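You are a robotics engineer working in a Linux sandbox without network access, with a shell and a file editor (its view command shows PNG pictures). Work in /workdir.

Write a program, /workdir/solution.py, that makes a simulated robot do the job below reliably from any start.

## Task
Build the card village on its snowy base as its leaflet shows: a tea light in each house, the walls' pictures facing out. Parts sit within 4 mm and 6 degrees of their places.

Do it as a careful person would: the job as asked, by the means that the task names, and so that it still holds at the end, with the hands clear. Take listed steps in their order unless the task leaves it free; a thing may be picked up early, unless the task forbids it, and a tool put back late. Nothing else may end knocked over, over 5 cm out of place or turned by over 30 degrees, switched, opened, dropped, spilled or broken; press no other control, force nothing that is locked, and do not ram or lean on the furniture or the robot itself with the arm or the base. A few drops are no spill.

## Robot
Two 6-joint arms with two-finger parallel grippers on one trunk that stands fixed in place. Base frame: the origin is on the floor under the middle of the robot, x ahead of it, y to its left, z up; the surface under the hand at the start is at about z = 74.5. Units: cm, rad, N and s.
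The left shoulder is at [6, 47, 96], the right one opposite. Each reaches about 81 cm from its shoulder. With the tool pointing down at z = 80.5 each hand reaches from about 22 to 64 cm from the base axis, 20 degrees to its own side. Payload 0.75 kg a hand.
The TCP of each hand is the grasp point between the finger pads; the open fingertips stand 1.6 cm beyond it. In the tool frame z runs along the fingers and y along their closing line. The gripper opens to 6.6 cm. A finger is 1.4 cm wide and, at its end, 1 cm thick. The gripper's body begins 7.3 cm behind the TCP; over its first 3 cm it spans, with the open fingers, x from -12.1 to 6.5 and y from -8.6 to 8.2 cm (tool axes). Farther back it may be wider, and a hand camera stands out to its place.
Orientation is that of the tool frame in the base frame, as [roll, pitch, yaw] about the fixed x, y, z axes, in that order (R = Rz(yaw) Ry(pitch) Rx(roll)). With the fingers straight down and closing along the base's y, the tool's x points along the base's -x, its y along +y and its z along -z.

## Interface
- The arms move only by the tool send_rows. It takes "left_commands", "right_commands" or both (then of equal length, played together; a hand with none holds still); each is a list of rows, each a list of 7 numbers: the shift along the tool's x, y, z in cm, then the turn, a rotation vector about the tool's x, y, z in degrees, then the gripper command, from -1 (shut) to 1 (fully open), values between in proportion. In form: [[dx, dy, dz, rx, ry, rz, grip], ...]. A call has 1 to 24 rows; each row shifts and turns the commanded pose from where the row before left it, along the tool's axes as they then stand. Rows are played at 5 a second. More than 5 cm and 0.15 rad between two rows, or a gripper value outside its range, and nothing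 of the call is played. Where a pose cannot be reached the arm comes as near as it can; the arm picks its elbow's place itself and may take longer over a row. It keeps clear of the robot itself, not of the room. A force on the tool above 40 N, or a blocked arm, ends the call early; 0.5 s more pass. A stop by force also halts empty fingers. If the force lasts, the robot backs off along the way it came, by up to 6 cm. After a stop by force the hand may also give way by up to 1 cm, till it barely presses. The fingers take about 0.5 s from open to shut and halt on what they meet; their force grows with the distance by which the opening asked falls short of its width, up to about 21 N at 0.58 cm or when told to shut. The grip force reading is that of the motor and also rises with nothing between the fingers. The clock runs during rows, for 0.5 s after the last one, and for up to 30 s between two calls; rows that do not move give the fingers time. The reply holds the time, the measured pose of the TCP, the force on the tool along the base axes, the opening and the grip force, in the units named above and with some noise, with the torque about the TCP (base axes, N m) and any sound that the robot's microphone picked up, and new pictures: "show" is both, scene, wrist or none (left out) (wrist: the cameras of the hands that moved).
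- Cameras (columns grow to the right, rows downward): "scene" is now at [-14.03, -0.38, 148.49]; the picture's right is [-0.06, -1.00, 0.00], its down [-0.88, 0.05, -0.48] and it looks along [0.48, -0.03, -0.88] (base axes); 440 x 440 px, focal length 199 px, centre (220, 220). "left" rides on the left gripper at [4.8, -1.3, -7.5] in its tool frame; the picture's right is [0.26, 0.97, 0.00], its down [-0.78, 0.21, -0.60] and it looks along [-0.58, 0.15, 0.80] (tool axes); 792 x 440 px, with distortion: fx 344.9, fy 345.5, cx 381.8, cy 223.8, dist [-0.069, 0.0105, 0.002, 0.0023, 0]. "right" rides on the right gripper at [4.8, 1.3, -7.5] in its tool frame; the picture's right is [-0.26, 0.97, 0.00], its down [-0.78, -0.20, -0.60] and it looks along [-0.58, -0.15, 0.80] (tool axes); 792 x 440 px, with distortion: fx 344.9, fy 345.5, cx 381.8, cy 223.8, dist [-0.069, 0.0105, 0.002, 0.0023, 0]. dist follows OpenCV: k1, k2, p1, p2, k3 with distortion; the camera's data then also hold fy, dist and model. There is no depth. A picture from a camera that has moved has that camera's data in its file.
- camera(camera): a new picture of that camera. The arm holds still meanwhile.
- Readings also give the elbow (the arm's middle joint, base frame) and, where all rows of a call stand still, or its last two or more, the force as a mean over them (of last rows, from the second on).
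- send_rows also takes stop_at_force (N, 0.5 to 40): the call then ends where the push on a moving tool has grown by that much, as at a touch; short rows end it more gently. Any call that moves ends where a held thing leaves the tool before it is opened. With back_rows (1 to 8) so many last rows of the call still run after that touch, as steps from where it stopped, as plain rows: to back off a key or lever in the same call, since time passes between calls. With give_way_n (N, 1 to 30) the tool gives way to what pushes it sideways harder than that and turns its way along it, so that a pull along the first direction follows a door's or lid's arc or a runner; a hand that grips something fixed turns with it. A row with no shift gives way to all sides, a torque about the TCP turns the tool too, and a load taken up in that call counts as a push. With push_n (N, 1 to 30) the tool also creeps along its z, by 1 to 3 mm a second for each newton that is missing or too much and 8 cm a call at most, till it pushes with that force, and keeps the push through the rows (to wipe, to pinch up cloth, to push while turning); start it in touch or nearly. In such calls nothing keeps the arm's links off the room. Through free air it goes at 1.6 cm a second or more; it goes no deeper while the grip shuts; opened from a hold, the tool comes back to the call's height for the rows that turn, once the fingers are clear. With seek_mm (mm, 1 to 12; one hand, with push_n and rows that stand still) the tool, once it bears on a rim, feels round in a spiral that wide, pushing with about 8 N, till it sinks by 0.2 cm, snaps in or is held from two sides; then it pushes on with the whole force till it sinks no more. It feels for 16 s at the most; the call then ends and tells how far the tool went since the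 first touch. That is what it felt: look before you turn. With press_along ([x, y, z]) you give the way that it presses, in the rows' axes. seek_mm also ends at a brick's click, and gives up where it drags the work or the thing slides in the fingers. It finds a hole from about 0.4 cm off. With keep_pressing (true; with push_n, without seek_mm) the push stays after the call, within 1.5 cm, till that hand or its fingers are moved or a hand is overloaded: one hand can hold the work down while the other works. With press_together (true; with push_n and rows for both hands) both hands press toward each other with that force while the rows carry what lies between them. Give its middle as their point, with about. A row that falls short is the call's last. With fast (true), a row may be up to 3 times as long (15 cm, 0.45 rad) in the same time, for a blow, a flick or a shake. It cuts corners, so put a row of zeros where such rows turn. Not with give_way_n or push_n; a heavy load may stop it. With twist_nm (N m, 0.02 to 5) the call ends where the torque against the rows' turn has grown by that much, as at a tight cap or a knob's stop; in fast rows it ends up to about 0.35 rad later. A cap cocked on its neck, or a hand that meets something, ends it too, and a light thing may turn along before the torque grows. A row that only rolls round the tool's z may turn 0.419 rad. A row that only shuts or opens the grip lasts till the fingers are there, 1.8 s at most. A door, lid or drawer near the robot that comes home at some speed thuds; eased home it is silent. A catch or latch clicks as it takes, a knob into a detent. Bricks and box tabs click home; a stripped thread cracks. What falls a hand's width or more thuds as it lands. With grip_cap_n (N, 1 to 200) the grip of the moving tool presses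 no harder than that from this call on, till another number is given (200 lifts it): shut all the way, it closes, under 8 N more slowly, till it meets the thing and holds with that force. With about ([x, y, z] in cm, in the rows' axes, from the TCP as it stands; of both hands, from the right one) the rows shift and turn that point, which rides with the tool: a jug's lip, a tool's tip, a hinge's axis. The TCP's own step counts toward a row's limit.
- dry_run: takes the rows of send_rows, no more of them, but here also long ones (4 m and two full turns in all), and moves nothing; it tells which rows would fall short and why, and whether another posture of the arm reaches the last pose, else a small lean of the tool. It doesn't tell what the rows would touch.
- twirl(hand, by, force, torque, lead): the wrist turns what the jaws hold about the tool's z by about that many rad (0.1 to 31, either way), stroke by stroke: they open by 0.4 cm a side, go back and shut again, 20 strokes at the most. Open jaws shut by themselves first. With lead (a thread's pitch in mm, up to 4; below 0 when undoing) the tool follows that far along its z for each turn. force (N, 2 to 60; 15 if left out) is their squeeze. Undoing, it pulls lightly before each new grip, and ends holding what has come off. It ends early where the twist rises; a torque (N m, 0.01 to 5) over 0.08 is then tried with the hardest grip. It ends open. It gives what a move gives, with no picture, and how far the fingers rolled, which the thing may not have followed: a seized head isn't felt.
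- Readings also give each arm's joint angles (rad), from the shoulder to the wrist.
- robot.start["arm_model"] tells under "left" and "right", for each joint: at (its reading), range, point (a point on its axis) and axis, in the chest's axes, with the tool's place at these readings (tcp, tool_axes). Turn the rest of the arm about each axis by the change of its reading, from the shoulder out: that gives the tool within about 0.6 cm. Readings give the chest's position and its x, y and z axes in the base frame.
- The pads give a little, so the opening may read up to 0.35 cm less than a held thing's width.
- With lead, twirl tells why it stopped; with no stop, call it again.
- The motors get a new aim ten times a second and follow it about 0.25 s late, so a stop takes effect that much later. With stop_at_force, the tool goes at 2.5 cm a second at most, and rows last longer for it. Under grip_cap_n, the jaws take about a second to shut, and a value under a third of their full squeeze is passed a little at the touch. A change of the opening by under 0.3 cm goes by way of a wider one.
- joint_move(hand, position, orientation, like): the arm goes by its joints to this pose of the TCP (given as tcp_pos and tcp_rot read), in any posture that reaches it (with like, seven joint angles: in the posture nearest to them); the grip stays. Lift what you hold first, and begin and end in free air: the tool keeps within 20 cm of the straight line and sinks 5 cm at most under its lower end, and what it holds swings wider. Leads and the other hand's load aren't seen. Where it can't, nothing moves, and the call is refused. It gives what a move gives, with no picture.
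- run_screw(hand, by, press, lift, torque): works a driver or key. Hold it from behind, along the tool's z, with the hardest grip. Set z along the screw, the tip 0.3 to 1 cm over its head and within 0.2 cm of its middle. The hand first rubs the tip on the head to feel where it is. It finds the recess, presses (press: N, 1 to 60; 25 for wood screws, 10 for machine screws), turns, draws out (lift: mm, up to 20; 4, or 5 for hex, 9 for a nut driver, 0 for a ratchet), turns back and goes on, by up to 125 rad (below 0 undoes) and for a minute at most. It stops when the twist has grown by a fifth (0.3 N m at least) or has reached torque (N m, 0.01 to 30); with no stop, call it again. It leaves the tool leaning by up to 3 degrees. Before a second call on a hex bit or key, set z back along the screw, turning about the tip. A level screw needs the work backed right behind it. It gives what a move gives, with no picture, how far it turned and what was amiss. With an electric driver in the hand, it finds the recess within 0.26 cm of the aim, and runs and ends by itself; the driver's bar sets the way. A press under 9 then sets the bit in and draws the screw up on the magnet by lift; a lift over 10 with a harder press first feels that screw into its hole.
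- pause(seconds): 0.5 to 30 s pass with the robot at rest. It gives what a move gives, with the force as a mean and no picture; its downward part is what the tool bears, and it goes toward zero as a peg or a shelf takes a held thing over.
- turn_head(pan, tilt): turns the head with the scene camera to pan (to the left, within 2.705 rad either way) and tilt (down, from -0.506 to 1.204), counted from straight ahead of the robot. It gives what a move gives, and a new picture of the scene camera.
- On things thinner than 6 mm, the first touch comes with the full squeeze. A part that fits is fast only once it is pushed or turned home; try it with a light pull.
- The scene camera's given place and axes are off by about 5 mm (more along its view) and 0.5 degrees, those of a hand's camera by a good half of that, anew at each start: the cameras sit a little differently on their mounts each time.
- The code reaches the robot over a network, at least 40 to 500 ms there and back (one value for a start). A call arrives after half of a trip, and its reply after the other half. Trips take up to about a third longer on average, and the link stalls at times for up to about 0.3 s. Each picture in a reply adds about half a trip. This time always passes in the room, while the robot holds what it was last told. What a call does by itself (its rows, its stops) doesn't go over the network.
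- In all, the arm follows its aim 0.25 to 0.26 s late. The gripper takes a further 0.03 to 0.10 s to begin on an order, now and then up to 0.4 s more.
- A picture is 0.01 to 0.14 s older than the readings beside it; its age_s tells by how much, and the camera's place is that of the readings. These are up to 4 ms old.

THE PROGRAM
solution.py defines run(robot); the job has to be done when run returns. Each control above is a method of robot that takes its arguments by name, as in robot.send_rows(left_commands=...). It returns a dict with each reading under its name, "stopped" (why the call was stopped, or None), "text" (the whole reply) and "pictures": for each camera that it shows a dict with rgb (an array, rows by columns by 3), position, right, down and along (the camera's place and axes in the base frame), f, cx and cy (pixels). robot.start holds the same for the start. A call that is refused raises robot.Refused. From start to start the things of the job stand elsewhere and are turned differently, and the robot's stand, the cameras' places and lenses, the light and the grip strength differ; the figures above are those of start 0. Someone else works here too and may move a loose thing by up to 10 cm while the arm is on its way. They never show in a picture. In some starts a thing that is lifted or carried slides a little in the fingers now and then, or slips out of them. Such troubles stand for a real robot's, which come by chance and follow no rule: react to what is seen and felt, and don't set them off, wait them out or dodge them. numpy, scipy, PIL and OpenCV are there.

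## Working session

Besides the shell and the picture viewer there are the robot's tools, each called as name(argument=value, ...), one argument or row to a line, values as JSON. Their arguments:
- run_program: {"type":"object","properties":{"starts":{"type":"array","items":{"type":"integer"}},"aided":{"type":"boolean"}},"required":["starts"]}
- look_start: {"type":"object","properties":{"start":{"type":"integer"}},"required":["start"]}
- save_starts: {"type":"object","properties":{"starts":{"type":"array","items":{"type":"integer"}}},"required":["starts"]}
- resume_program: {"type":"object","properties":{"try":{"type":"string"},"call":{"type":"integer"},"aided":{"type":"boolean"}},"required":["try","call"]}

Start 0 reads:
clock: 0.0
left_tcp_pos: [38.51, 16.15, 95.5]
left_tcp_rot: [3.126, -0.015, 3.138]
left_force: [0.0, -0.6, -0.9]
left_torque: [-0.02, 0.02, 0.0]
left_gripper_width: 6.58
left_grip_force: 0.0
left_joint angles: [0.759, 0.354, 0.0, 1.438, 0.0, 1.372, 0.756]
left_elbow: [17.66, 35.85, 122.04]
right_tcp_pos: [32.18, -14.59, 102.99]
right_tcp_rot: [-3.126, -0.014, -3.136]
right_force: [0.6, -0.2, -1.0]
right_torque: [-0.02, -0.01, 0.02]
right_gripper_width: 6.63
right_grip_force: 0.1
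right_joint angles: [0.89, 0.211, 0.0, 1.396, 0.0, 1.555, 0.885]
right_elbow: [13.66, -37.59, 124.11]
chest position: [-0.0, -0.0, 96.0]
chest axes: [[1.0, 0.0, 0.0], [0.0, 1.0, 0.0], [0.0, 0.0, 1.0]]
head pan, tilt: [-0.056, 1.07]
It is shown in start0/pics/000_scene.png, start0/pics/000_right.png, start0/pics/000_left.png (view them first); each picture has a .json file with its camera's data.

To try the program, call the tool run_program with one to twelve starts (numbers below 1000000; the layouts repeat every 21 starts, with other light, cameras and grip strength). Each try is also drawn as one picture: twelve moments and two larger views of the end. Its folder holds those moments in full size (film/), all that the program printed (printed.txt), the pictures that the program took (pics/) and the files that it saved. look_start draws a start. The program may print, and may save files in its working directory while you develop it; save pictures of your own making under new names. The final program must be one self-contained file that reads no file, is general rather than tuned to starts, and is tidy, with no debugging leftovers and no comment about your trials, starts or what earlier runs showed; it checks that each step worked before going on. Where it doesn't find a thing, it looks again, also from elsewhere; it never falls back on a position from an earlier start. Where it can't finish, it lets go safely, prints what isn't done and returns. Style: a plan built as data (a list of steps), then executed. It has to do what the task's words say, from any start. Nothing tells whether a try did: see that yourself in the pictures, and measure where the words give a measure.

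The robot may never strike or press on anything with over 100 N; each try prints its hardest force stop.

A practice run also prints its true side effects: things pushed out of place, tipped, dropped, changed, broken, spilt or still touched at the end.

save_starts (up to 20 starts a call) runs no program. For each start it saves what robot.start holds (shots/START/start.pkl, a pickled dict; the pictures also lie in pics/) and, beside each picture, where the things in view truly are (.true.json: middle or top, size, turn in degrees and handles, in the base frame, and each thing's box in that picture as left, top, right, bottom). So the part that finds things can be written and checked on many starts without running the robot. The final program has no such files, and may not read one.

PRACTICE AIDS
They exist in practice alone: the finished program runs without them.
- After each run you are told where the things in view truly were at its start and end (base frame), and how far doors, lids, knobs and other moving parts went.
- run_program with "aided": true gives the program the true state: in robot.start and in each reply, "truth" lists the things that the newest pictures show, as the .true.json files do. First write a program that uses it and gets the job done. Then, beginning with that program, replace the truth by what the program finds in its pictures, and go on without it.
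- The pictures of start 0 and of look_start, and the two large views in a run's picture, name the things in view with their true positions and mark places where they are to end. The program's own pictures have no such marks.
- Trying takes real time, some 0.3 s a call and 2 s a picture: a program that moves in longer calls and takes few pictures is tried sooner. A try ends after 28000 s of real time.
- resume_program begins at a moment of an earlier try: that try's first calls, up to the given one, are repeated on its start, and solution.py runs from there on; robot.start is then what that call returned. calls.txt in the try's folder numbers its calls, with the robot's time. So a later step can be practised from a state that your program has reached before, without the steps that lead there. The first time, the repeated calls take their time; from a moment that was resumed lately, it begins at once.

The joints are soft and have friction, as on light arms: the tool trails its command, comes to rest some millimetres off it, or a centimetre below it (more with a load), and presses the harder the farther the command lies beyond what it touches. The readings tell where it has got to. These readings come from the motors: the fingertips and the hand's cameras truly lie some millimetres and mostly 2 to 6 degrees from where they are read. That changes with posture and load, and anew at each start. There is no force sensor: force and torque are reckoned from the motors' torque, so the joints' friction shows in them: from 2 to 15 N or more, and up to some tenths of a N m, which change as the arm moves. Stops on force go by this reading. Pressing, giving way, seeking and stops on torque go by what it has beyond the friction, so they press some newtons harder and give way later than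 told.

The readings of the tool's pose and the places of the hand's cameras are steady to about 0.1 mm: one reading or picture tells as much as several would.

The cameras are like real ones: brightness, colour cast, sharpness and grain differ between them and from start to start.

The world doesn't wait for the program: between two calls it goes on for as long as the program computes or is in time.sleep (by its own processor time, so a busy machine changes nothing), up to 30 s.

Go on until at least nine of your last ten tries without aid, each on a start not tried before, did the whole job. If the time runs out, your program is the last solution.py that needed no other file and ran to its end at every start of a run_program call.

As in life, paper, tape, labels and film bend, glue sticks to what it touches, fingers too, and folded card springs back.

```bash
cd /workdir; ls -laR . | head -50; cat start0/pics/*.json; nproc; free -g; python3 -V; pip list 2>/dev/null
```

```text
.:
total 16
drwxr-xr-x  4 agent agent 4096 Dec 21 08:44 .
drwxr-xr-x 22 root  root  4096 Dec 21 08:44 ..
drwxr-xr-x  2 agent agent 4096 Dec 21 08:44 pics
drwxr-xr-x  3 agent agent 4096 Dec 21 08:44 start0

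./pics:
total 8
drwxr-xr-x 2 agent agent 4096 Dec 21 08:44 .
drwxr-xr-x 4 agent agent 4096 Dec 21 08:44 ..

./start0:
total 12
drwxr-xr-x 3 agent agent 4096 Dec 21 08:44 .
drwxr-xr-x 4 agent agent 4096 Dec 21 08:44 ..
drwxr-xr-x 2 agent agent 4096 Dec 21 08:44 pics

./start0/pics:
total 1164
drwxr-xr-x 2 agent agent   4096 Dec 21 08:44 .
drwxr-xr-x 3 agent agent   4096 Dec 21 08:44 ..
-rw-r--r-- 1 agent agent    272 Jan  1  1970 000_left.json
-rw-r--r-- 1 agent agent 442469 Jan  1  1970 000_left.png
-rw-r--r-- 1 agent agent    275 Jan  1  1970 000_right.json
-rw-r--r-- 1 agent agent 467261 Jan  1  1970 000_right.png
-rw-r--r-- 1 agent agent    197 Jan  1  1970 000_scene.json
-rw-r--r-- 1 agent agent 252510 Jan  1  1970 000_scene.png
{"position": [33.77, 14.76, 102.96], "right": [-0.2519, 0.9675, 0.0193], "down": [0.7854, 0.1927, 0.5883], "along": [0.5655, 0.1633, -0.8084], "f": 344.9, "cx": 381.8, "cy": 223.8, "fy": 345.5, "dist": [-0.069, 0.0105, 0.002, 0.0023, 0], "model": "radial", "age_s": 0.028}{"position": [27.46, -13.27, 110.57], "right": [0.2516, 0.9677, -0.0184], "down": [0.7842, -0.1927, 0.5898], "along": [0.5672, -0.1628, -0.8073], "f": 344.9, "cx": 381.8, "cy": 223.8, "fy": 345.5, "dist": [-0.069, 0.0105, 0.002, 0.0023, 0], "model": "radial", "age_s": 0.052}{"position": [-14.03, -0.38, 148.49], "right": [-0.056, -0.9984, 0.0], "down": [-0.8758, 0.0491, -0.4801], "along": [0.4794, -0.0269, -0.8772], "f": 199.1, "cx": 220.0, "cy": 220.0, "age_s": 0.037}2
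               total        used        free      shared  buff/cache   available
Mem:               3           0           3           0           0           3
Swap:              0           0           0
Python 3.13.15
```

View /workdir/start0/pics/000_scene.png

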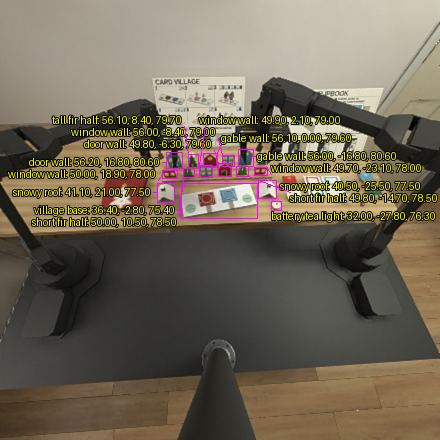

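View /workdir/start0/pics/000_right.png

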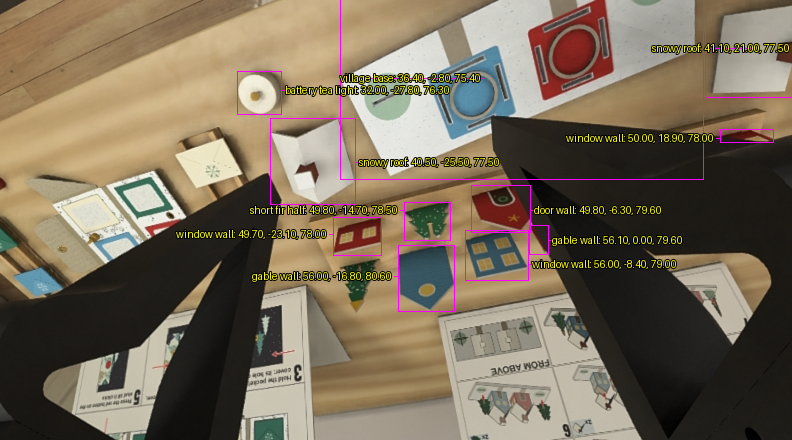

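View /workdir/start0/pics/000_left.png

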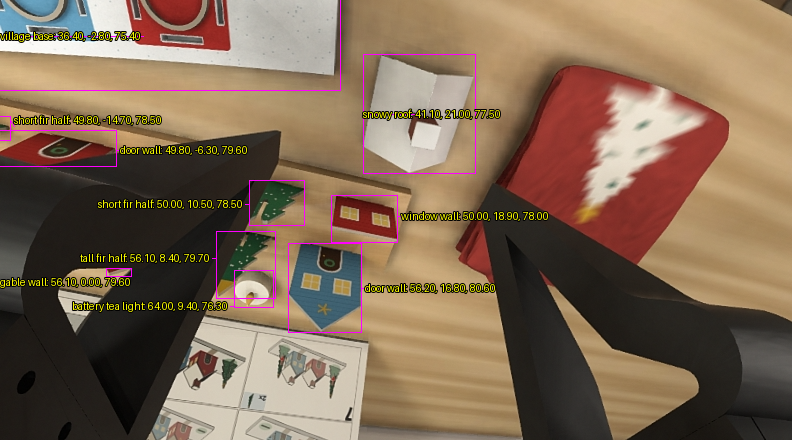

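save_starts(
  starts=[0,1,2,3,4,5,6,7,8,9,10,11,12,13,14,15,16,17,18,19],
)

```text
shots/0: start.pkl, pics/000_scene.true.json, pics/000_right.true.json, pics/000_left.true.json
shots/1: start.pkl, pics/000_scene.true.json, pics/000_right.true.json, pics/000_left.true.json
shots/2: start.pkl, pics/000_scene.true.json, pics/000_right.true.json, pics/000_left.true.json
shots/3: start.pkl, pics/000_scene.true.json, pics/000_right.true.json, pics/000_left.true.json
shots/4: start.pkl, pics/000_scene.true.json, pics/000_right.true.json, pics/000_left.true.json
shots/5: start.pkl, pics/000_scene.true.json, pics/000_right.true.json, pics/000_left.true.json
shots/6: start.pkl, pics/000_scene.true.json, pics/000_right.true.json, pics/000_left.true.json
shots/7: start.pkl, pics/000_scene.true.json, pics/000_right.true.json, pics/000_left.true.json
shots/8: start.pkl, pics/000_scene.true.json, pics/000_right.true.json, pics/000_left.true.json
shots/9: start.pkl, pics/000_scene.true.json, pics/000_right.true.json, pics/000_left.true.json
shots/10: start.pkl, pics/000_scene.true.json, pics/000_right.true.json, pics/000_left.true.json
shots/11: start.pkl, pics/000_scene.true.json, pics/000_right.true.json, pics/000_left.true.json
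shots/12: start.pkl, pics/000_scene.true.json, pics/000_right.true.json, pics/000_left.true.json
shots/13: start.pkl, pics/000_scene.true.json, pics/000_right.true.json, pics/000_left.true.json
shots/14: start.pkl, pics/000_scene.true.json, pics/000_right.true.json, pics/000_left.true.json
shots/15: start.pkl, pics/000_scene.true.json, pics/000_right.true.json, pics/000_left.true.json
shots/16: start.pkl, pics/000_scene.true.json, pics/000_right.true.json, pics/000_left.true.json
shots/17: start.pkl, pics/000_scene.true.json, pics/000_right.true.json, pics/000_left.true.json
shots/18: start.pkl, pics/000_scene.true.json, pics/000_right.true.json, pics/000_left.true.json
shots/19: start.pkl, pics/000_scene.true.json, pics/000_right.true.json, pics/000_left.true.json
```

look_start(
  start=1,
)

```text
clock: 0.0
left_tcp_pos: [32.18, 14.64, 102.68]
left_tcp_rot: [3.124, -0.014, 3.14]
left_force: [0.1, 0.1, -0.2]
left_torque: [0.01, 0.04, -0.02]
left_gripper_width: 6.61
left_grip_force: 0.0
left_joint angles: [0.89, 0.211, 0.0, 1.408, 0.0, 1.545, 0.887]
left_elbow: [13.46, 37.49, 124.12]
right_tcp_pos: [32.37, -14.05, 99.34]
right_tcp_rot: [-3.126, -0.011, -3.138]
right_force: [-0.1, 0.1, -0.1]
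right_torque: [0.02, 0.0, 0.0]
right_gripper_width: 6.6
right_grip_force: 0.1
right_joint angles: [0.897, 0.239, 0.0, 1.478, 0.0, 1.443, 0.892]
right_elbow: [14.06, -36.94, 123.75]
chest position: [-0.02, -0.01, 96.02]
chest axes: [[1.0, 0.0, 0.0], [0.0, 1.0, 0.0], [0.0, 0.0, 1.0]]
head pan, tilt: [0.056, 0.777]
pictures: runs/002_start1/pics/000_scene.png, runs/002_start1/pics/000_right.png, runs/002_start1/pics/000_left.png
```

```bash
cd /workdir; ls -R shots/0 runs; cat shots/0/pics/000_scene.true.json; echo; cat shots/0/pics/000_right.true.json; echo; python3 -c "
import pickle
d=pickle.load(open('shots/0/start.pkl','rb'))
for k,v in d.items():
    if k=='pictures':
        for c,p in v.items(): print(c,{a:(b if a!='rgb' else b.shape) for a,b in p.items()})
    else: print(k,v)
"; python3 -c "
import numpy, scipy, cv2, PIL; print(numpy.__version__, scipy.__version__, cv2.__version__, PIL.__version__)"; python3 -c "import matplotlib" ; python3 -c "import mujoco"; python3 -c "import numba"; which gcc cc
```

```text
runs:
002_start1

runs/002_start1:
pics

runs/002_start1/pics:
000_left.json
000_left.png
000_right.json
000_right.png
000_scene.json
000_scene.png

shots/0:
pics
start.pkl

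shots/0/pics:
000_left.json
000_left.png
000_left.true.json
000_right.json
000_right.png
000_right.true.json
000_scene.json
000_scene.png
000_scene.true.json
{"time_s": 0.0, "things": [{"name": "village base", "centre": [36.4, -2.8, 75.4], "size": [32.0, 11.5, 1.8], "yaw": -81.0, "tilt": 0, "foot_top_z": [74.5, 76.3], "box": [181, 183, 257, 218]}, {"name": "battery tea light", "centre": [64.0, 9.4, 76.3], "size": [3.8, 3.8, 3.6], "yaw": 20.0, "tilt": 0, "foot_top_z": [74.5, 78.1]}, {"name": "snowy roof", "centre": [41.1, 21.0, 77.5], "size": [7.6, 7.6, 6.1], "yaw": -87.0, "tilt": 0, "foot_top_z": [74.5, 80.6], "box": [157, 183, 174, 202]}, {"name": "door wall", "centre": [49.8, -6.3, 79.6], "size": [6.2, 0.3, 9.0], "yaw": -90.0, "tilt": 0, "foot_top_z": [75.1, 84.1], "box": [218, 163, 231, 176]}, {"name": "gable wall", "centre": [56.1, 0.0, 79.6], "size": [6.2, 0.3, 9.0], "yaw": -90.0, "tilt": 0, "foot_top_z": [75.1, 84.1], "box": [203, 153, 217, 167]}, {"name": "window wall", "centre": [50.0, 18.9, 78.0], "size": [5.5, 0.3, 5.8], "yaw": -90.0, "tilt": 0, "foot_top_z": [75.1, 80.9], "box": [162, 170, 177, 178]}, {"name": "window wall", "centre": [49.7, -23.1, 78.0], "size": [5.5, 0.3, 5.8], "yaw": -90.0, "tilt": 0, "foot_top_z": [75.1, 80.9], "box": [254, 167, 267, 175]}, {"name": "battery tea light", "centre": [32.0, -27.8, 76.3], "size": [3.8, 3.8, 3.6], "yaw": -111.0, "tilt": 0, "foot_top_z": [74.5, 78.1], "box": [271, 201, 281, 210]}, {"name": "snowy roof", "centre": [40.5, -25.5, 77.5], "size": [7.6, 7.6, 6.1], "yaw": -95.0, "tilt": 0, "foot_top_z": [74.5, 80.6], "box": [258, 180, 276, 198]}, {"name": "door wall", "centre": [56.2, 16.8, 80.6], "size": [6.2, 0.3, 11.0], "yaw": -90.0, "tilt": 0, "foot_top_z": [75.1, 86.1], "box": [166, 152, 182, 168]}, {"name": "gable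 wall", "centre": [56.0, -16.8, 80.6], "size": [6.2, 0.3, 11.0], "yaw": -90.0, "tilt": 0, "foot_top_z": [75.1, 86.1], "box": [238, 149, 253, 166]}, {"name": "window wall", "centre": [56.0, -8.4, 79.0], "size": [5.5, 0.3, 7.8], "yaw": -90.0, "tilt": 0, "foot_top_z": [75.1, 82.9], "box": [222, 155, 234, 166]}, {"name": "window wall", "centre": [49.9, 2.1, 79.0], "size": [5.5, 0.3, 7.8], "yaw": -90.0, "tilt": 0, "foot_top_z": [75.1, 82.9], "box": [199, 165, 212, 177]}, {"name": "short fir half", "centre": [50.0, 10.5, 78.5], "size": [5.4, 0.3, 6.8], "yaw": -90.0, "tilt": 0, "foot_top_z": [75.1, 82.0], "box": [183, 168, 194, 177]}, {"name": "tall fir half", "centre": [56.1, 8.4, 79.7], "size": [5.4, 0.3, 9.2], "yaw": -90.0, "tilt": 0, "foot_top_z": [75.1, 84.3], "box": [188, 154, 198, 168]}, {"name": "short fir half", "centre": [49.8, -14.7, 78.5], "size": [5.4, 0.3, 6.8], "yaw": -90.0, "tilt": 0, "foot_top_z": [75.1, 82.0], "box": [236, 166, 248, 176]}]}
{"time_s": 0.0, "things": [{"name": "village base", "centre": [36.4, -2.8, 75.4], "size": [32.0, 11.5, 1.8], "yaw": -81.0, "tilt": 0, "foot_top_z": [74.5, 76.3], "box": [340, -20, 703, 179]}, {"name": "battery tea light", "centre": [64.0, 9.4, 76.3], "size": [3.8, 3.8, 3.6], "yaw": 20.0, "tilt": 0, "foot_top_z": [74.5, 78.1]}, {"name": "snowy roof", "centre": [41.1, 21.0, 77.5], "size": [7.6, 7.6, 6.1], "yaw": -87.0, "tilt": 0, "foot_top_z": [74.5, 80.6], "box": [705, -1, 799, 97]}, {"name": "door wall", "centre": [49.8, -6.3, 79.6], "size": [6.2, 0.3, 9.0], "yaw": -90.0, "tilt": 0, "foot_top_z": [75.1, 84.1], "box": [471, 185, 530, 232]}, {"name": "gable wall", "centre": [56.1, 0.0, 79.6], "size": [6.2, 0.3, 9.0], "yaw": -90.0, "tilt": 0, "foot_top_z": [75.1, 84.1], "box": [529, 225, 548, 254]}, {"name": "window wall", "centre":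 [50.0, 18.9, 78.0], "size": [5.5, 0.3, 5.8], "yaw": -90.0, "tilt": 0, "foot_top_z": [75.1, 80.9], "box": [720, 129, 773, 142]}, {"name": "window wall", "centre": [49.7, -23.1, 78.0], "size": [5.5, 0.3, 5.8], "yaw": -90.0, "tilt": 0, "foot_top_z": [75.1, 80.9], "box": [333, 217, 381, 255]}, {"name": "battery tea light", "centre": [32.0, -27.8, 76.3], "size": [3.8, 3.8, 3.6], "yaw": -111.0, "tilt": 0, "foot_top_z": [74.5, 78.1], "box": [237, 71, 281, 114]}, {"name": "snowy roof", "centre": [40.5, -25.5, 77.5], "size": [7.6, 7.6, 6.1], "yaw": -95.0, "tilt": 0, "foot_top_z": [74.5, 80.6], "box": [270, 118, 355, 204]}, {"name": "door wall", "centre": [56.2, 16.8, 80.6], "size": [6.2, 0.3, 11.0], "yaw": -90.0, "tilt": 0, "foot_top_z": [75.1, 86.1]}, {"name": "gable wall", "centre": [56.0, -16.8, 80.6], "size": [6.2, 0.3, 11.0], "yaw": -90.0, "tilt": 0, "foot_top_z": [75.1, 86.1], "box": [398, 245, 454, 311]}, {"name": "window wall", "centre": [56.0, -8.4, 79.0], "size": [5.5, 0.3, 7.8], "yaw": -90.0, "tilt": 0, "foot_top_z": [75.1, 82.9], "box": [465, 230, 528, 280]}, {"name": "window wall", "centre": [49.9, 2.1, 79.0], "size": [5.5, 0.3, 7.8], "yaw": -90.0, "tilt": 0, "foot_top_z": [75.1, 82.9]}, {"name": "short fir half", "centre": [50.0, 10.5, 78.5], "size": [5.4, 0.3, 6.8], "yaw": -90.0, "tilt": 0, "foot_top_z": [75.1, 82.0]}, {"name": "tall fir half", "centre": [56.1, 8.4, 79.7], "size": [5.4, 0.3, 9.2], "yaw": -90.0, "tilt": 0, "foot_top_z": [75.1, 84.3]}, {"name": "short fir half", "centre": [49.8, -14.7, 78.5], "size": [5.4, 0.3, 6.8], "yaw": -90.0, "tilt": 0, "foot_top_z": [75.1, 82.0], "box": [404, 202, 450, 240]}]}
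stopped None
text clock: 0.0
left_tcp_pos: [38.51, 16.15, 95.5]
left_tcp_rot: [3.126, -0.015, 3.138]
left_force: [0.0, -0.6, -0.9]
left_torque: [-0.02, 0.02, 0.0]
left_gripper_width: 6.58
left_grip_force: 0.0
left_joint angles: [0.759, 0.354, 0.0, 1.438, 0.0, 1.372, 0.756]
left_elbow: [17.66, 35.85, 122.04]
right_tcp_pos: [32.18, -14.59, 102.99]
right_tcp_rot: [-3.126, -0.014, -3.136]
right_force: [0.6, -0.2, -1.0]
right_torque: [-0.02, -0.01, 0.02]
right_gripper_width: 6.63
right_grip_force: 0.1
right_joint angles: [0.89, 0.211, 0.0, 1.396, 0.0, 1.555, 0.885]
right_elbow: [13.66, -37.59, 124.11]
chest position: [-0.0, -0.0, 96.0]
chest axes: [[1.0, 0.0, 0.0], [0.0, 1.0, 0.0], [0.0, 0.0, 1.0]]
head pan, tilt: [-0.056, 1.07]
clock 0.0
left_tcp_pos [38.51, 16.15, 95.5]
left_tcp_rot [3.126, -0.015, 3.138]
left_force [0.0, -0.6, -0.9]
left_torque [-0.02, 0.02, 0.0]
left_gripper_width 6.58
left_grip_force 0.0
left_joint angles [0.759, 0.354, 0.0, 1.438, 0.0, 1.372, 0.756]
left_elbow [17.66, 35.85, 122.04]
right_tcp_pos [32.18, -14.59, 102.99]
right_tcp_rot [-3.126, -0.014, -3.136]
right_force [0.6, -0.2, -1.0]
right_torque [-0.02, -0.01, 0.02]
right_gripper_width 6.63
right_grip_force 0.1
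right_joint angles [0.89, 0.211, 0.0, 1.396, 0.0, 1.555, 0.885]
right_elbow [13.66, -37.59, 124.11]
chest position [-0.0, -0.0, 96.0]
chest axes [[1.0, 0.0, 0.0], [0.0, 1.0, 0.0], [0.0, 0.0, 1.0]]
head pan, tilt [-0.056, 1.07]
scene {'position': array([-14.03,  -0.38, 148.49]), 'right': array([-0.056 , -0.9984,  0.    ]), 'down': array([-0.8758,  0.0491, -0.4801]), 'along': array([ 0.4794, -0.0269, -0.8772]), 'f': 199.1, 'cx': 220.0, 'cy': 220.0, 'age_s': 0.037, 'rgb': (440, 440, 3)}
right {'position': array([ 27.46, -13.27, 110.57]), 'right': array([ 0.2516,  0.9677, -0.0184]), 'down': array([ 0.7842, -0.1927,  0.5898]), 'along': array([ 0.5672, -0.1628, -0.8073]), 'f': 344.9, 'cx': 381.8, 'cy': 223.8, 'fy': 345.5, 'dist': array([-0.069 ,  0.0105,  0.002 ,  0.0023,  0.    ]), 'model': 'radial', 'age_s': 0.052, 'rgb': (440, 792, 3)}
left {'position': array([ 33.77,  14.76, 102.96]), 'right': array([-0.2519,  0.9675,  0.0193]), 'down': array([0.7854, 0.1927, 0.5883]), 'along': array([ 0.5655,  0.1633, -0.8084]), 'f': 344.9, 'cx': 381.8, 'cy': 223.8, 'fy': 345.5, 'dist': array([-0.069 ,  0.0105,  0.002 ,  0.0023,  0.    ]), 'model': 'radial', 'age_s': 0.028, 'rgb': (440, 792, 3)}
arm_model {'left': {'at': [0.75992, 0.35395, 0.0, 1.43885, -0.00035, 1.37113, 0.75555], 'range': [[-3.05433, 3.05433], [-1.81514, 1.22173], [0.0, 0.0], [0.03491, 3.10669], [-3.05433, 3.05433], [-1.8326, 2.19911], [-3.05433, 3.05433]], 'point': [[6.0, 47.0, -4.8], [6.0, 47.0, 0.0], [6.0, 47.0, 0.0], [17.59, 35.99, 26.08], [31.73, 22.55, 21.67], [38.8, 15.83, 19.47], [38.64, 15.99, 9.0]], 'axis': [[0.0, 0.0, -1.0], [0.6888, 0.7249, 0.0], [0.0, 0.0, 0.0], [0.6888, 0.7249, 0.0], [-0.7071, 0.6719, 0.2202], [0.6889, 0.7249, 0.0003], [0.016, -0.0156, 0.9998]], 'slides': [False, False, False, False, False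, False, False], 'tcp': [38.49, 16.14, -0.5], 'tool_axes': [[-0.9999, 0.0034, 0.0153], [0.0036, 0.9999, 0.0155], [-0.0152, 0.0156, -0.9998]]}, 'right': {'at': [0.89082, 0.21171, 0.0, 1.39574, 0.00052, 1.55561, 0.88453], 'range': [[-3.05433, 3.05433], [-1.81514, 1.22173], [0.0, 0.0], [0.03491, 3.10669], [-3.05433, 3.05433], [-1.8326, 2.19911], [-3.05433, 3.05433]], 'point': [[6.0, -47.0, -4.81], [6.0, -47.0, 0.0], [6.0, -47.0, 0.0], [13.62, -37.57, 28.08], [26.19, -22.03, 27.35], [32.47, -14.26, 26.98], [32.33, -14.43, 16.51]], 'axis': [[0.0, 0.0, 1.0], [-0.7776, 0.6288, 0.0], [0.0, 0.0, 0.0], [-0.7776, 0.6288, 0.0], [0.6284, 0.7771, -0.0366], [-0.7776, 0.6288, 0.0005], [-0.0139, -0.0164, -0.9998]], 'slides': [False, False, False, False, False, False, False], 'tcp': [32.2, -14.59, 7.01], 'tool_axes': [[-0.9999, -0.0054, 0.0132], [-0.0056, 0.9999, -0.0163], [-0.0131, -0.0164, -0.9998]]}}
2.3.5 1.16.1 4.12.0 12.3.0Traceback (most recent call last):
  File "<string>", line 1, in <module>
    import matplotlib
ModuleNotFoundError: No module named 'matplotlib'
Traceback (most recent call last):
  File "<string>", line 1, in <module>
    import numba
ModuleNotFoundError: No module named 'numba'
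which: no gcc in (/usr/local/sbin:/usr/local/bin:/usr/sbin:/usr/bin:/sbin:/bin)
which: no cc in (/usr/local/sbin:/usr/local/bin:/usr/sbin:/usr/bin:/sbin:/bin)
```

View /workdir/runs/002_start1/pics/000_scene.png

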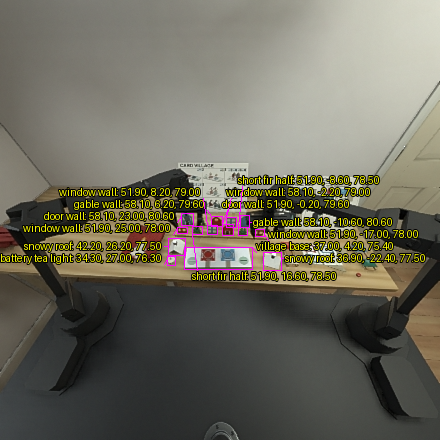

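View /workdir/runs/002_start1/pics/000_right.png

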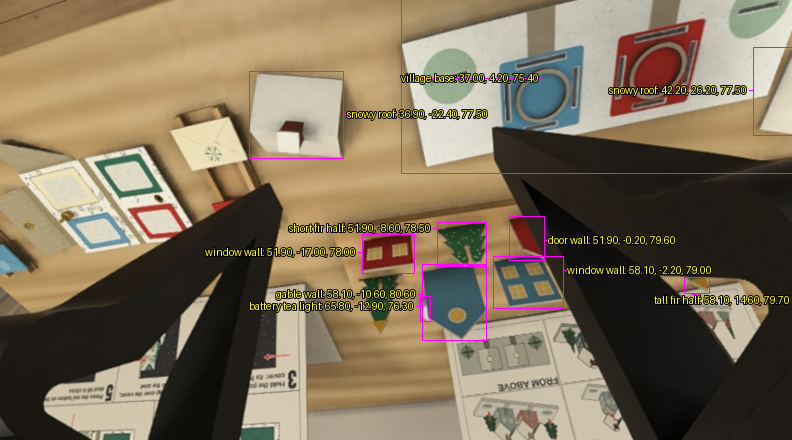

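View /workdir/runs/002_start1/pics/000_left.png

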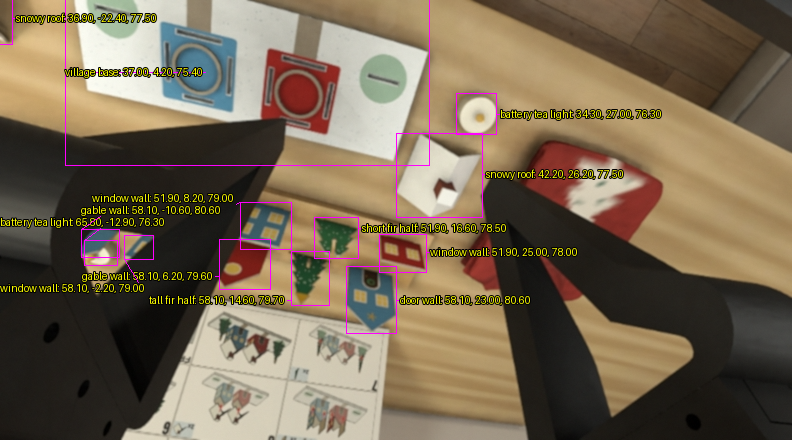

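```bash
cd /workdir; python3 -c "
import json,glob,pickle
for s in range(20):
    T={}
    for c in ['scene','left','right']:
        for t in json.load(open(f'shots/{s}/pics/000_{c}.true.json'))['things']:
            T[(t['name'],tuple(t['centre']))]=t
    d=pickle.load(open(f'shots/{s}/start.pkl','rb'))
    print('---',s,d['left_tcp_pos'],d['right_tcp_pos'],d['head pan, tilt'],d['chest position'], d['pictures']['scene']['position'], d['pictures']['scene']['f'], d['pictures']['left']['f'], d['pictures']['right']['f'])
    print('  ',' | '.join(f\"{t['name'][:7]} {t['centre'][0]},{t['centre'][1]} y{t['yaw']:.0f} h{t['size'][2]}\" for k,t in sorted(T.items()) if not('wall' in t['name'] or 'fir' in t['name'])))
    print('  ',' | '.join(f\"{t['name'][:4]}{t['size'][2]} {t['centre'][0]:.0f},{t['centre'][1]:.0f} y{t['yaw']:.0f}\" for k,t in sorted(T.items(),key=lambda kv:(round(kv[1]['centre'][0]/100),kv[1]['centre'][1])) if ('wall' in t['name'] or 'fir' in t['name'])))
"
```

```text
--- 0 [38.51, 16.15, 95.5] [32.18, -14.59, 102.99] [-0.056, 1.07] [-0.0, -0.0, 96.0] [-14.03  -0.38 148.49] 199.1 344.9 344.9
   battery 32.0,-27.8 y-111 h3.6 | battery 64.0,9.4 y20 h3.6 | snowy r 40.5,-25.5 y-95 h6.1 | snowy r 41.1,21.0 y-87 h6.1 | village 36.4,-2.8 y-81 h1.8
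   wind5.8 50,-23 y-90 | shor6.8 50,-15 y-90 | door9.0 50,-6 y-90 | wind7.8 50,2 y-90 | shor6.8 50,10 y-90 | wind5.8 50,19 y-90 | gabl11.0 56,-17 y-90 | wind7.8 56,-8 y-90 | gabl9.0 56,0 y-90 | tall9.2 56,8 y-90 | door11.0 56,17 y-90
--- 1 [32.18, 14.64, 102.68] [32.37, -14.05, 99.34] [0.056, 0.777] [-0.02, -0.01, 96.02] [-12.29   0.46 150.73] 175.7 344.9 344.9
   battery 34.3,27.0 y174 h3.6 | battery 65.8,-12.9 y-165 h3.6 | snowy r 36.9,-22.4 y164 h6.1 | snowy r 42.2,26.2 y-90 h6.1 | village 37.0,4.2 y-87 h1.8
   wind5.8 52,-17 y-90 | gabl11.0 58,-11 y-90 | shor6.8 52,-9 y-90 | wind7.8 58,-2 y-90 | door9.0 52,-0 y-90 | gabl9.0 58,6 y-90 | wind7.8 52,8 y-90 | tall9.2 58,15 y-90 | shor6.8 52,17 y-90 | door11.0 58,23 y-90 | wind5.8 52,25 y-90
--- 2 [38.8, 62.11, 96.7] [43.45, -40.81, 99.1] [-0.117, 0.782] [0.0, 0.0, 96.01] [-12.35  -0.97 150.69] 187.4 344.9 344.9
   battery 28.3,10.6 y54 h3.6 | battery 45.6,-15.2 y81 h3.6 | snowy r 37.0,9.6 y-99 h6.1 | snowy r 67.3,-22.7 y172 h6.1 | village 34.2,-14.3 y-90 h1.8
   wind5.8 53,-35 y-89 | gabl11.0 59,-28 y-89 | shor6.8 53,-26 y-89 | wind7.8 59,-20 y-89 | door9.0 53,-18 y-89 | gabl9.0 59,-11 y-89 | wind7.8 53,-9 y-89 | tall9.2 59,-3 y-89 | shor6.8 52,-1 y-89 | door11.0 59,6 y-89 | wind5.8 52,7 y-89
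--- 3 [28.54, 4.58, 107.17] [35.9, -34.27, 107.01] [-0.356, 1.066] [-0.01, 0.0, 96.0] [-14.4   -2.34 148.52] 183.9 344.9 344.9
   battery 31.3,-35.8 y-17 h3.6 | battery 33.2,9.7 y112 h3.6 | snowy r 42.2,-35.2 y-90 h6.1 | snowy r 42.2,11.2 y-90 h6.1 | village 36.7,-12.3 y-96 h1.8
   wind5.8 50,-31 y-98 | gabl11.0 58,-26 y-98 | shor6.8 52,-23 y-98 | wind7.8 59,-17 y-98 | door9.0 53,-14 y-98 | gabl9.0 60,-9 y-98 | wind7.8 54,-6 y-98 | tall9.2 61,-1 y-98 | shor6.8 55,2 y-98 | door11.0 62,8 y-98 | wind5.8 56,10 y-98
--- 4 [32.02, 15.03, 103.47] [36.27, -20.7, 105.1] [-0.166, 0.918] [-0.0, -0.0, 95.99] [-13.13  -1.27 149.59] 185.4 344.9 344.9
   battery 28.7,18.9 y-123 h3.6 | battery 29.5,-35.8 y-56 h3.6 | snowy r 37.2,20.4 y-96 h6.1 | snowy r 42.0,-24.6 y-92 h6.1 | village 40.7,-2.2 y97 h1.8
   wind5.8 54,-21 y-87 | gabl11.0 60,-14 y-87 | shor6.8 54,-12 y-87 | wind7.8 60,-6 y-87 | door9.0 53,-4 y-87 | gabl9.0 59,3 y-87 | wind7.8 53,4 y-87 | tall9.2 59,11 y-87 | shor6.8 52,13 y-87 | door11.0 58,19 y-87 | wind5.8 52,21 y-87
--- 5 [34.31, 8.2, 99.49] [36.63, -20.0, 101.14] [-0.047, 0.935] [0.01, 0.01, 96.0] [-13.14  -0.35 149.46] 170.0 344.9 344.9
   battery 27.2,17.5 y132 h3.6 | battery 38.6,-32.0 y85 h3.6 | snowy r 41.1,13.5 y-101 h6.1 | snowy r 70.2,-22.1 y-103 h6.1 | village 38.2,-9.3 y94 h1.8
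   wind5.8 52,-27 y-90 | gabl11.0 58,-21 y-90 | shor6.8 52,-19 y-90 | wind7.8 58,-12 y-90 | door9.0 52,-10 y-90 | gabl9.0 58,-4 y-90 | wind7.8 52,-2 y-90 | tall9.2 58,5 y-90 | shor6.8 52,7 y-90 | door11.0 58,13 y-90 | wind5.8 52,15 y-90
--- 6 [26.55, 11.66, 107.92] [32.84, -12.86, 98.52] [0.075, 0.752] [-0.0, -0.0, 95.99] [-12.18   0.65 150.93] 174.3 344.9 344.9
   battery 29.3,22.9 y74 h3.6 | battery 32.6,-29.9 y80 h3.6 | snowy r 41.5,-23.9 y-98 h6.1 | snowy r 65.8,14.2 y-151 h6.1 | village 37.6,1.0 y-100 h1.8
   shor6.8 50,12 y-89 | wind5.8 50,21 y-89 | wind5.8 51,-21 y-89 | gabl11.0 57,-15 y-89 | shor6.8 50,-13 y-89 | wind7.8 57,-6 y-89 | door9.0 50,-4 y-89 | gabl9.0 56,2 y-89 | wind7.8 50,4 y-89 | tall9.2 56,11 y-89 | door11.0 56,19 y-89
--- 7 [31.87, 15.39, 103.66] [32.73, -13.26, 105.46] [-0.094, 0.922] [0.01, 0.0, 95.99] [-13.09  -0.72 149.57] 206.4 344.9 344.9
   battery 31.0,24.4 y-169 h3.6 | battery 37.3,-24.9 y11 h3.6 | snowy r 40.0,26.5 y-94 h6.1 | snowy r 72.2,-21.2 y-3 h6.1 | village 34.3,1.3 y-83 h1.8
   wind5.8 51,-16 y-90 | gabl11.0 57,-9 y-90 | shor6.8 51,-7 y-90 | wind7.8 57,-1 y-90 | door9.0 51,1 y-90 | gabl9.0 57,8 y-90 | wind7.8 51,10 y-90 | tall9.2 57,16 y-90 | shor6.8 51,18 y-90 | door11.0 57,24 y-90 | wind5.8 51,26 y-90
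--- 8 [33.3, 11.82, 100.32] [32.24, -14.44, 105.83] [0.103, 0.82] [0.01, -0.0, 96.01] [-12.54   0.83 150.37] 199.9 344.9 344.9
   battery 29.2,14.7 y36 h3.6 | battery 29.4,-11.8 y-18 h3.6 | snowy r 39.6,-25.9 y-82 h6.1 | snowy r 39.9,19.6 y-88 h6.1 | village 40.4,-2.9 y89 h1.8
   wind5.8 51,-21 y-89 | gabl11.0 57,-14 y-89 | shor6.8 51,-12 y-89 | wind7.8 57,-6 y-89 | door9.0 51,-4 y-89 | gabl9.0 57,3 y-89 | wind7.8 51,4 y-89 | tall9.2 57,11 y-89 | shor6.8 50,13 y-89 | door11.0 57,19 y-89 | wind5.8 50,21 y-89
--- 9 [32.13, 14.97, 103.9] [26.26, -12.1, 108.39] [-0.086, 0.904] [-0.0, 0.0, 95.99] [-12.98  -0.66 149.7 ] 223.6 344.9 344.9
   battery 28.5,25.2 y40 h3.6 | battery 30.0,-24.3 y30 h3.6 | snowy r 39.4,26.5 y89 h6.1 | snowy r 42.5,-21.0 y-101 h6.1 | village 38.8,1.8 y-85 h1.8
   wind5.8 51,-19 y-91 | gabl11.0 57,-13 y-91 | shor6.8 51,-11 y-91 | wind7.8 57,-4 y-91 | door9.0 51,-2 y-91 | gabl9.0 57,4 y-91 | wind7.8 51,6 y-91 | tall9.2 57,12 y-91 | shor6.8 51,14 y-91 | door11.0 57,21 y-91 | wind5.8 51,23 y-91
--- 10 [34.86, 5.56, 100.91] [40.76, -31.54, 101.56] [-0.049, 0.988] [0.01, -0.01, 96.01] [-13.47  -0.34 149.07] 221.8 344.9 344.9
   battery 33.5,-34.8 y86 h3.6 | battery 36.9,14.7 y-157 h3.6 | snowy r 43.1,-32.3 y157 h6.1 | snowy r 66.4,11.4 y-156 h6.1 | village 34.7,-8.8 y-96 h1.8
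   wind5.8 52,-27 y-90 | gabl11.0 58,-21 y-90 | shor6.8 52,-19 y-90 | wind7.8 58,-12 y-90 | door9.0 52,-10 y-90 | gabl9.0 58,-4 y-90 | wind7.8 52,-2 y-90 | tall9.2 58,5 y-90 | shor6.8 52,7 y-90 | door11.0 58,13 y-90 | wind5.8 52,15 y-90
--- 11 [31.28, 72.79, 98.66] [27.63, -8.4, 106.65] [0.094, 1.002] [-0.0, 0.01, 96.01] [-13.59   0.67 148.97] 210.6 344.9 344.9
   battery 31.1,28.1 y-90 h3.6 | battery 64.0,-23.9 y4 h3.6 | snowy r 34.8,-21.9 y-56 h6.1 | snowy r 40.5,25.8 y-74 h6.1 | village 37.6,2.1 y-83 h1.8
   wind5.8 50,26 y-88 | wind5.8 51,-16 y-88 | gabl11.0 57,-9 y-88 | shor6.8 51,-7 y-88 | wind7.8 57,-1 y-88 | door9.0 51,1 y-88 | gabl9.0 57,8 y-88 | wind7.8 50,9 y-88 | tall9.2 56,16 y-88 | shor6.8 50,18 y-88 | door11.0 56,24 y-88
--- 12 [27.92, 7.54, 105.69] [32.51, -13.81, 101.08] [-0.093, 0.955] [0.01, -0.02, 96.0] [-13.28  -0.69 149.31] 228.4 344.9 344.9
   battery 27.0,20.8 y-178 h3.6 | battery 69.9,-22.5 y95 h3.6 | snowy r 33.8,-27.7 y3 h6.1 | snowy r 38.9,20.3 y76 h6.1 | village 35.8,-3.8 y-101 h1.8
   wind5.8 48,-20 y-92 | shor6.8 48,-12 y-92 | door9.0 49,-4 y-92 | wind7.8 49,5 y-92 | shor6.8 49,13 y-92 | wind5.8 49,22 y-92 | gabl11.0 54,-14 y-92 | wind7.8 55,-6 y-92 | gabl9.0 55,3 y-92 | tall9.2 55,11 y-92 | door11.0 55,19 y-92
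--- 13 [37.97, 63.74, 96.61] [40.41, -28.7, 100.99] [-0.311, 0.915] [0.01, -0.0, 95.99] [-13.38  -2.34 149.62] 195.5 344.9 344.9
   battery 32.3,-37.4 y34 h3.6 | battery 45.3,-15.8 y146 h3.6 | snowy r 42.5,10.4 y-85 h6.1 | snowy r 45.5,-36.7 y-94 h6.1 | village 33.5,-12.9 y-88 h1.8
   wind5.8 54,-32 y-89 | gabl11.0 61,-25 y-89 | shor6.8 54,-23 y-89 | wind7.8 60,-17 y-89 | door9.0 54,-15 y-89 | gabl9.0 60,-8 y-89 | wind7.8 54,-6 y-89 | tall9.2 60,0 y-89 | shor6.8 54,2 y-89 | door11.0 60,8 y-89 | wind5.8 54,10 y-89
--- 14 [31.62, 15.9, 102.31] [33.45, -11.2, 104.51] [0.093, 0.948] [-0.0, -0.0, 96.01] [-13.24   0.69 149.37] 221.4 344.9 344.9
   battery 31.9,31.2 y-104 h3.6 | battery 44.9,-0.8 y-31 h3.6 | snowy r 41.0,-16.5 y-67 h6.1 | snowy r 42.2,31.2 y-90 h6.1 | village 34.1,9.5 y-87 h1.8
   wind5.8 51,-16 y-90 | gabl11.0 58,-9 y-90 | shor6.8 51,-7 y-90 | wind7.8 58,-1 y-90 | door9.0 51,1 y-90 | gabl9.0 58,8 y-90 | wind7.8 51,10 y-90 | tall9.2 58,16 y-90 | shor6.8 51,18 y-90 | door11.0 58,24 y-90 | wind5.8 51,26 y-90
--- 15 [42.39, 26.75, 97.85] [38.96, -14.69, 95.45] [-0.031, 0.97] [-0.01, -0.01, 96.0] [-13.36  -0.23 149.19] 182.5 344.9 344.9
   battery 29.3,-13.5 y-83 h3.6 | battery 33.4,31.8 y-96 h3.6 | snowy r 41.3,30.7 y-96 h6.1 | snowy r 41.5,-14.8 y-166 h6.1 | village 36.3,8.3 y-91 h1.8
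   wind5.8 53,-16 y-86 | gabl11.0 59,-9 y-86 | shor6.8 52,-7 y-86 | wind7.8 58,-0 y-86 | door9.0 52,1 y-86 | gabl9.0 58,8 y-86 | wind7.8 51,10 y-86 | tall9.2 57,16 y-86 | shor6.8 51,18 y-86 | door11.0 56,25 y-86 | wind5.8 50,26 y-86
--- 16 [36.05, 21.16, 102.91] [26.8, -10.82, 106.02] [0.143, 0.897] [-0.0, -0.0, 96.0] [-12.99   1.11 149.76] 190.0 344.9 344.9
   battery 31.2,-19.5 y94 h3.6 | battery 37.1,26.5 y-72 h3.6 | snowy r 42.4,-17.7 y7 h6.1 | snowy r 66.9,18.0 y-174 h6.1 | village 32.7,5.0 y-90 h1.8
   wind5.8 52,-17 y-90 | gabl11.0 58,-11 y-90 | shor6.8 52,-9 y-90 | wind7.8 58,-2 y-90 | door9.0 52,-0 y-90 | gabl9.0 58,6 y-90 | wind7.8 52,8 y-90 | tall9.2 58,15 y-90 | shor6.8 52,17 y-90 | door11.0 58,23 y-90 | wind5.8 52,25 y-90
--- 17 [34.78, 23.12, 100.97] [33.09, -12.14, 102.33] [0.091, 0.944] [-0.0, -0.01, 95.99] [-13.22   0.69 149.39] 210.8 344.9 344.9
   battery 29.6,29.8 y-67 h3.6 | battery 44.8,10.6 y61 h3.6 | snowy r 42.1,27.9 y-85 h6.1 | snowy r 66.1,-14.2 y-163 h6.1 | village 33.9,5.0 y-91 h1.8
   wind5.8 52,-12 y-90 | gabl11.0 58,-6 y-90 | shor6.8 52,-4 y-90 | wind7.8 58,3 y-90 | door9.0 52,5 y-90 | gabl9.0 58,11 y-90 | wind7.8 52,13 y-90 | tall9.2 58,20 y-90 | shor6.8 52,22 y-90 | door11.0 58,28 y-90 | wind5.8 52,30 y-90
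--- 18 [35.6, 21.92, 103.34] [33.46, -11.18, 100.97] [0.176, 0.742] [0.02, -0.01, 96.0] [-12.25   1.52 151.02] 178.1 344.9 344.9
   battery 30.5,31.1 y-85 h3.6 | battery 38.5,-13.6 y-19 h3.6 | snowy r 42.2,31.2 y-90 h6.1 | snowy r 65.6,-7.4 y101 h6.1 | village 35.1,8.9 y-93 h1.8
   wind5.8 50,-14 y-91 | gabl11.0 57,-8 y-91 | shor6.8 50,-6 y-91 | wind7.8 57,0 y-91 | door9.0 51,2 y-91 | gabl9.0 57,9 y-91 | wind7.8 51,11 y-91 | tall9.2 57,17 y-91 | shor6.8 51,19 y-91 | door11.0 57,25 y-91 | wind5.8 51,28 y-91
--- 19 [34.18, 8.75, 99.08] [31.29, -16.46, 105.98] [0.072, 0.841] [-0.01, -0.0, 95.99] [-12.62   0.57 150.19] 227.1 344.9 344.9
   battery 27.1,30.4 y45 h3.6 | battery 32.5,-24.2 y83 h3.6 | snowy r 36.9,20.9 y-73 h6.1 | snowy r 42.7,-27.1 y-90 h6.1 | village 35.8,-2.8 y-88 h1.8
   wind5.8 51,-22 y-93 | gabl11.0 57,-15 y-93 | shor6.8 51,-13 y-93 | wind7.8 58,-7 y-93 | door9.0 52,-5 y-93 | gabl9.0 58,1 y-93 | wind7.8 52,4 y-93 | tall9.2 58,10 y-93 | shor6.8 52,12 y-93 | door11.0 59,18 y-93 | wind5.8 53,20 y-93
```

```bash
cd /workdir; mkdir -p tmp; python3 -c "
from PIL import Image
W=Image.new('RGB',(4*480,5*330))
for s in range(20):
    im=Image.open(f'shots/{s}/pics/000_scene.png')
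    import json
    b=[t for t in json.load(open(f'shots/{s}/pics/000_scene.true.json'))['things'] if t['name']=='village base'][0]['box']
    cx=(b[0]+b[2])//2; cy=(b[1]+b[3])//2
    W.paste(im.crop((cx-120,cy-130,cx+120,cy+35)).resize((480,330),Image.LANCZOS),((s%4)*480,(s//4)*330))
W.save('tmp/scenes.png')"
```

```text
(no output)
```

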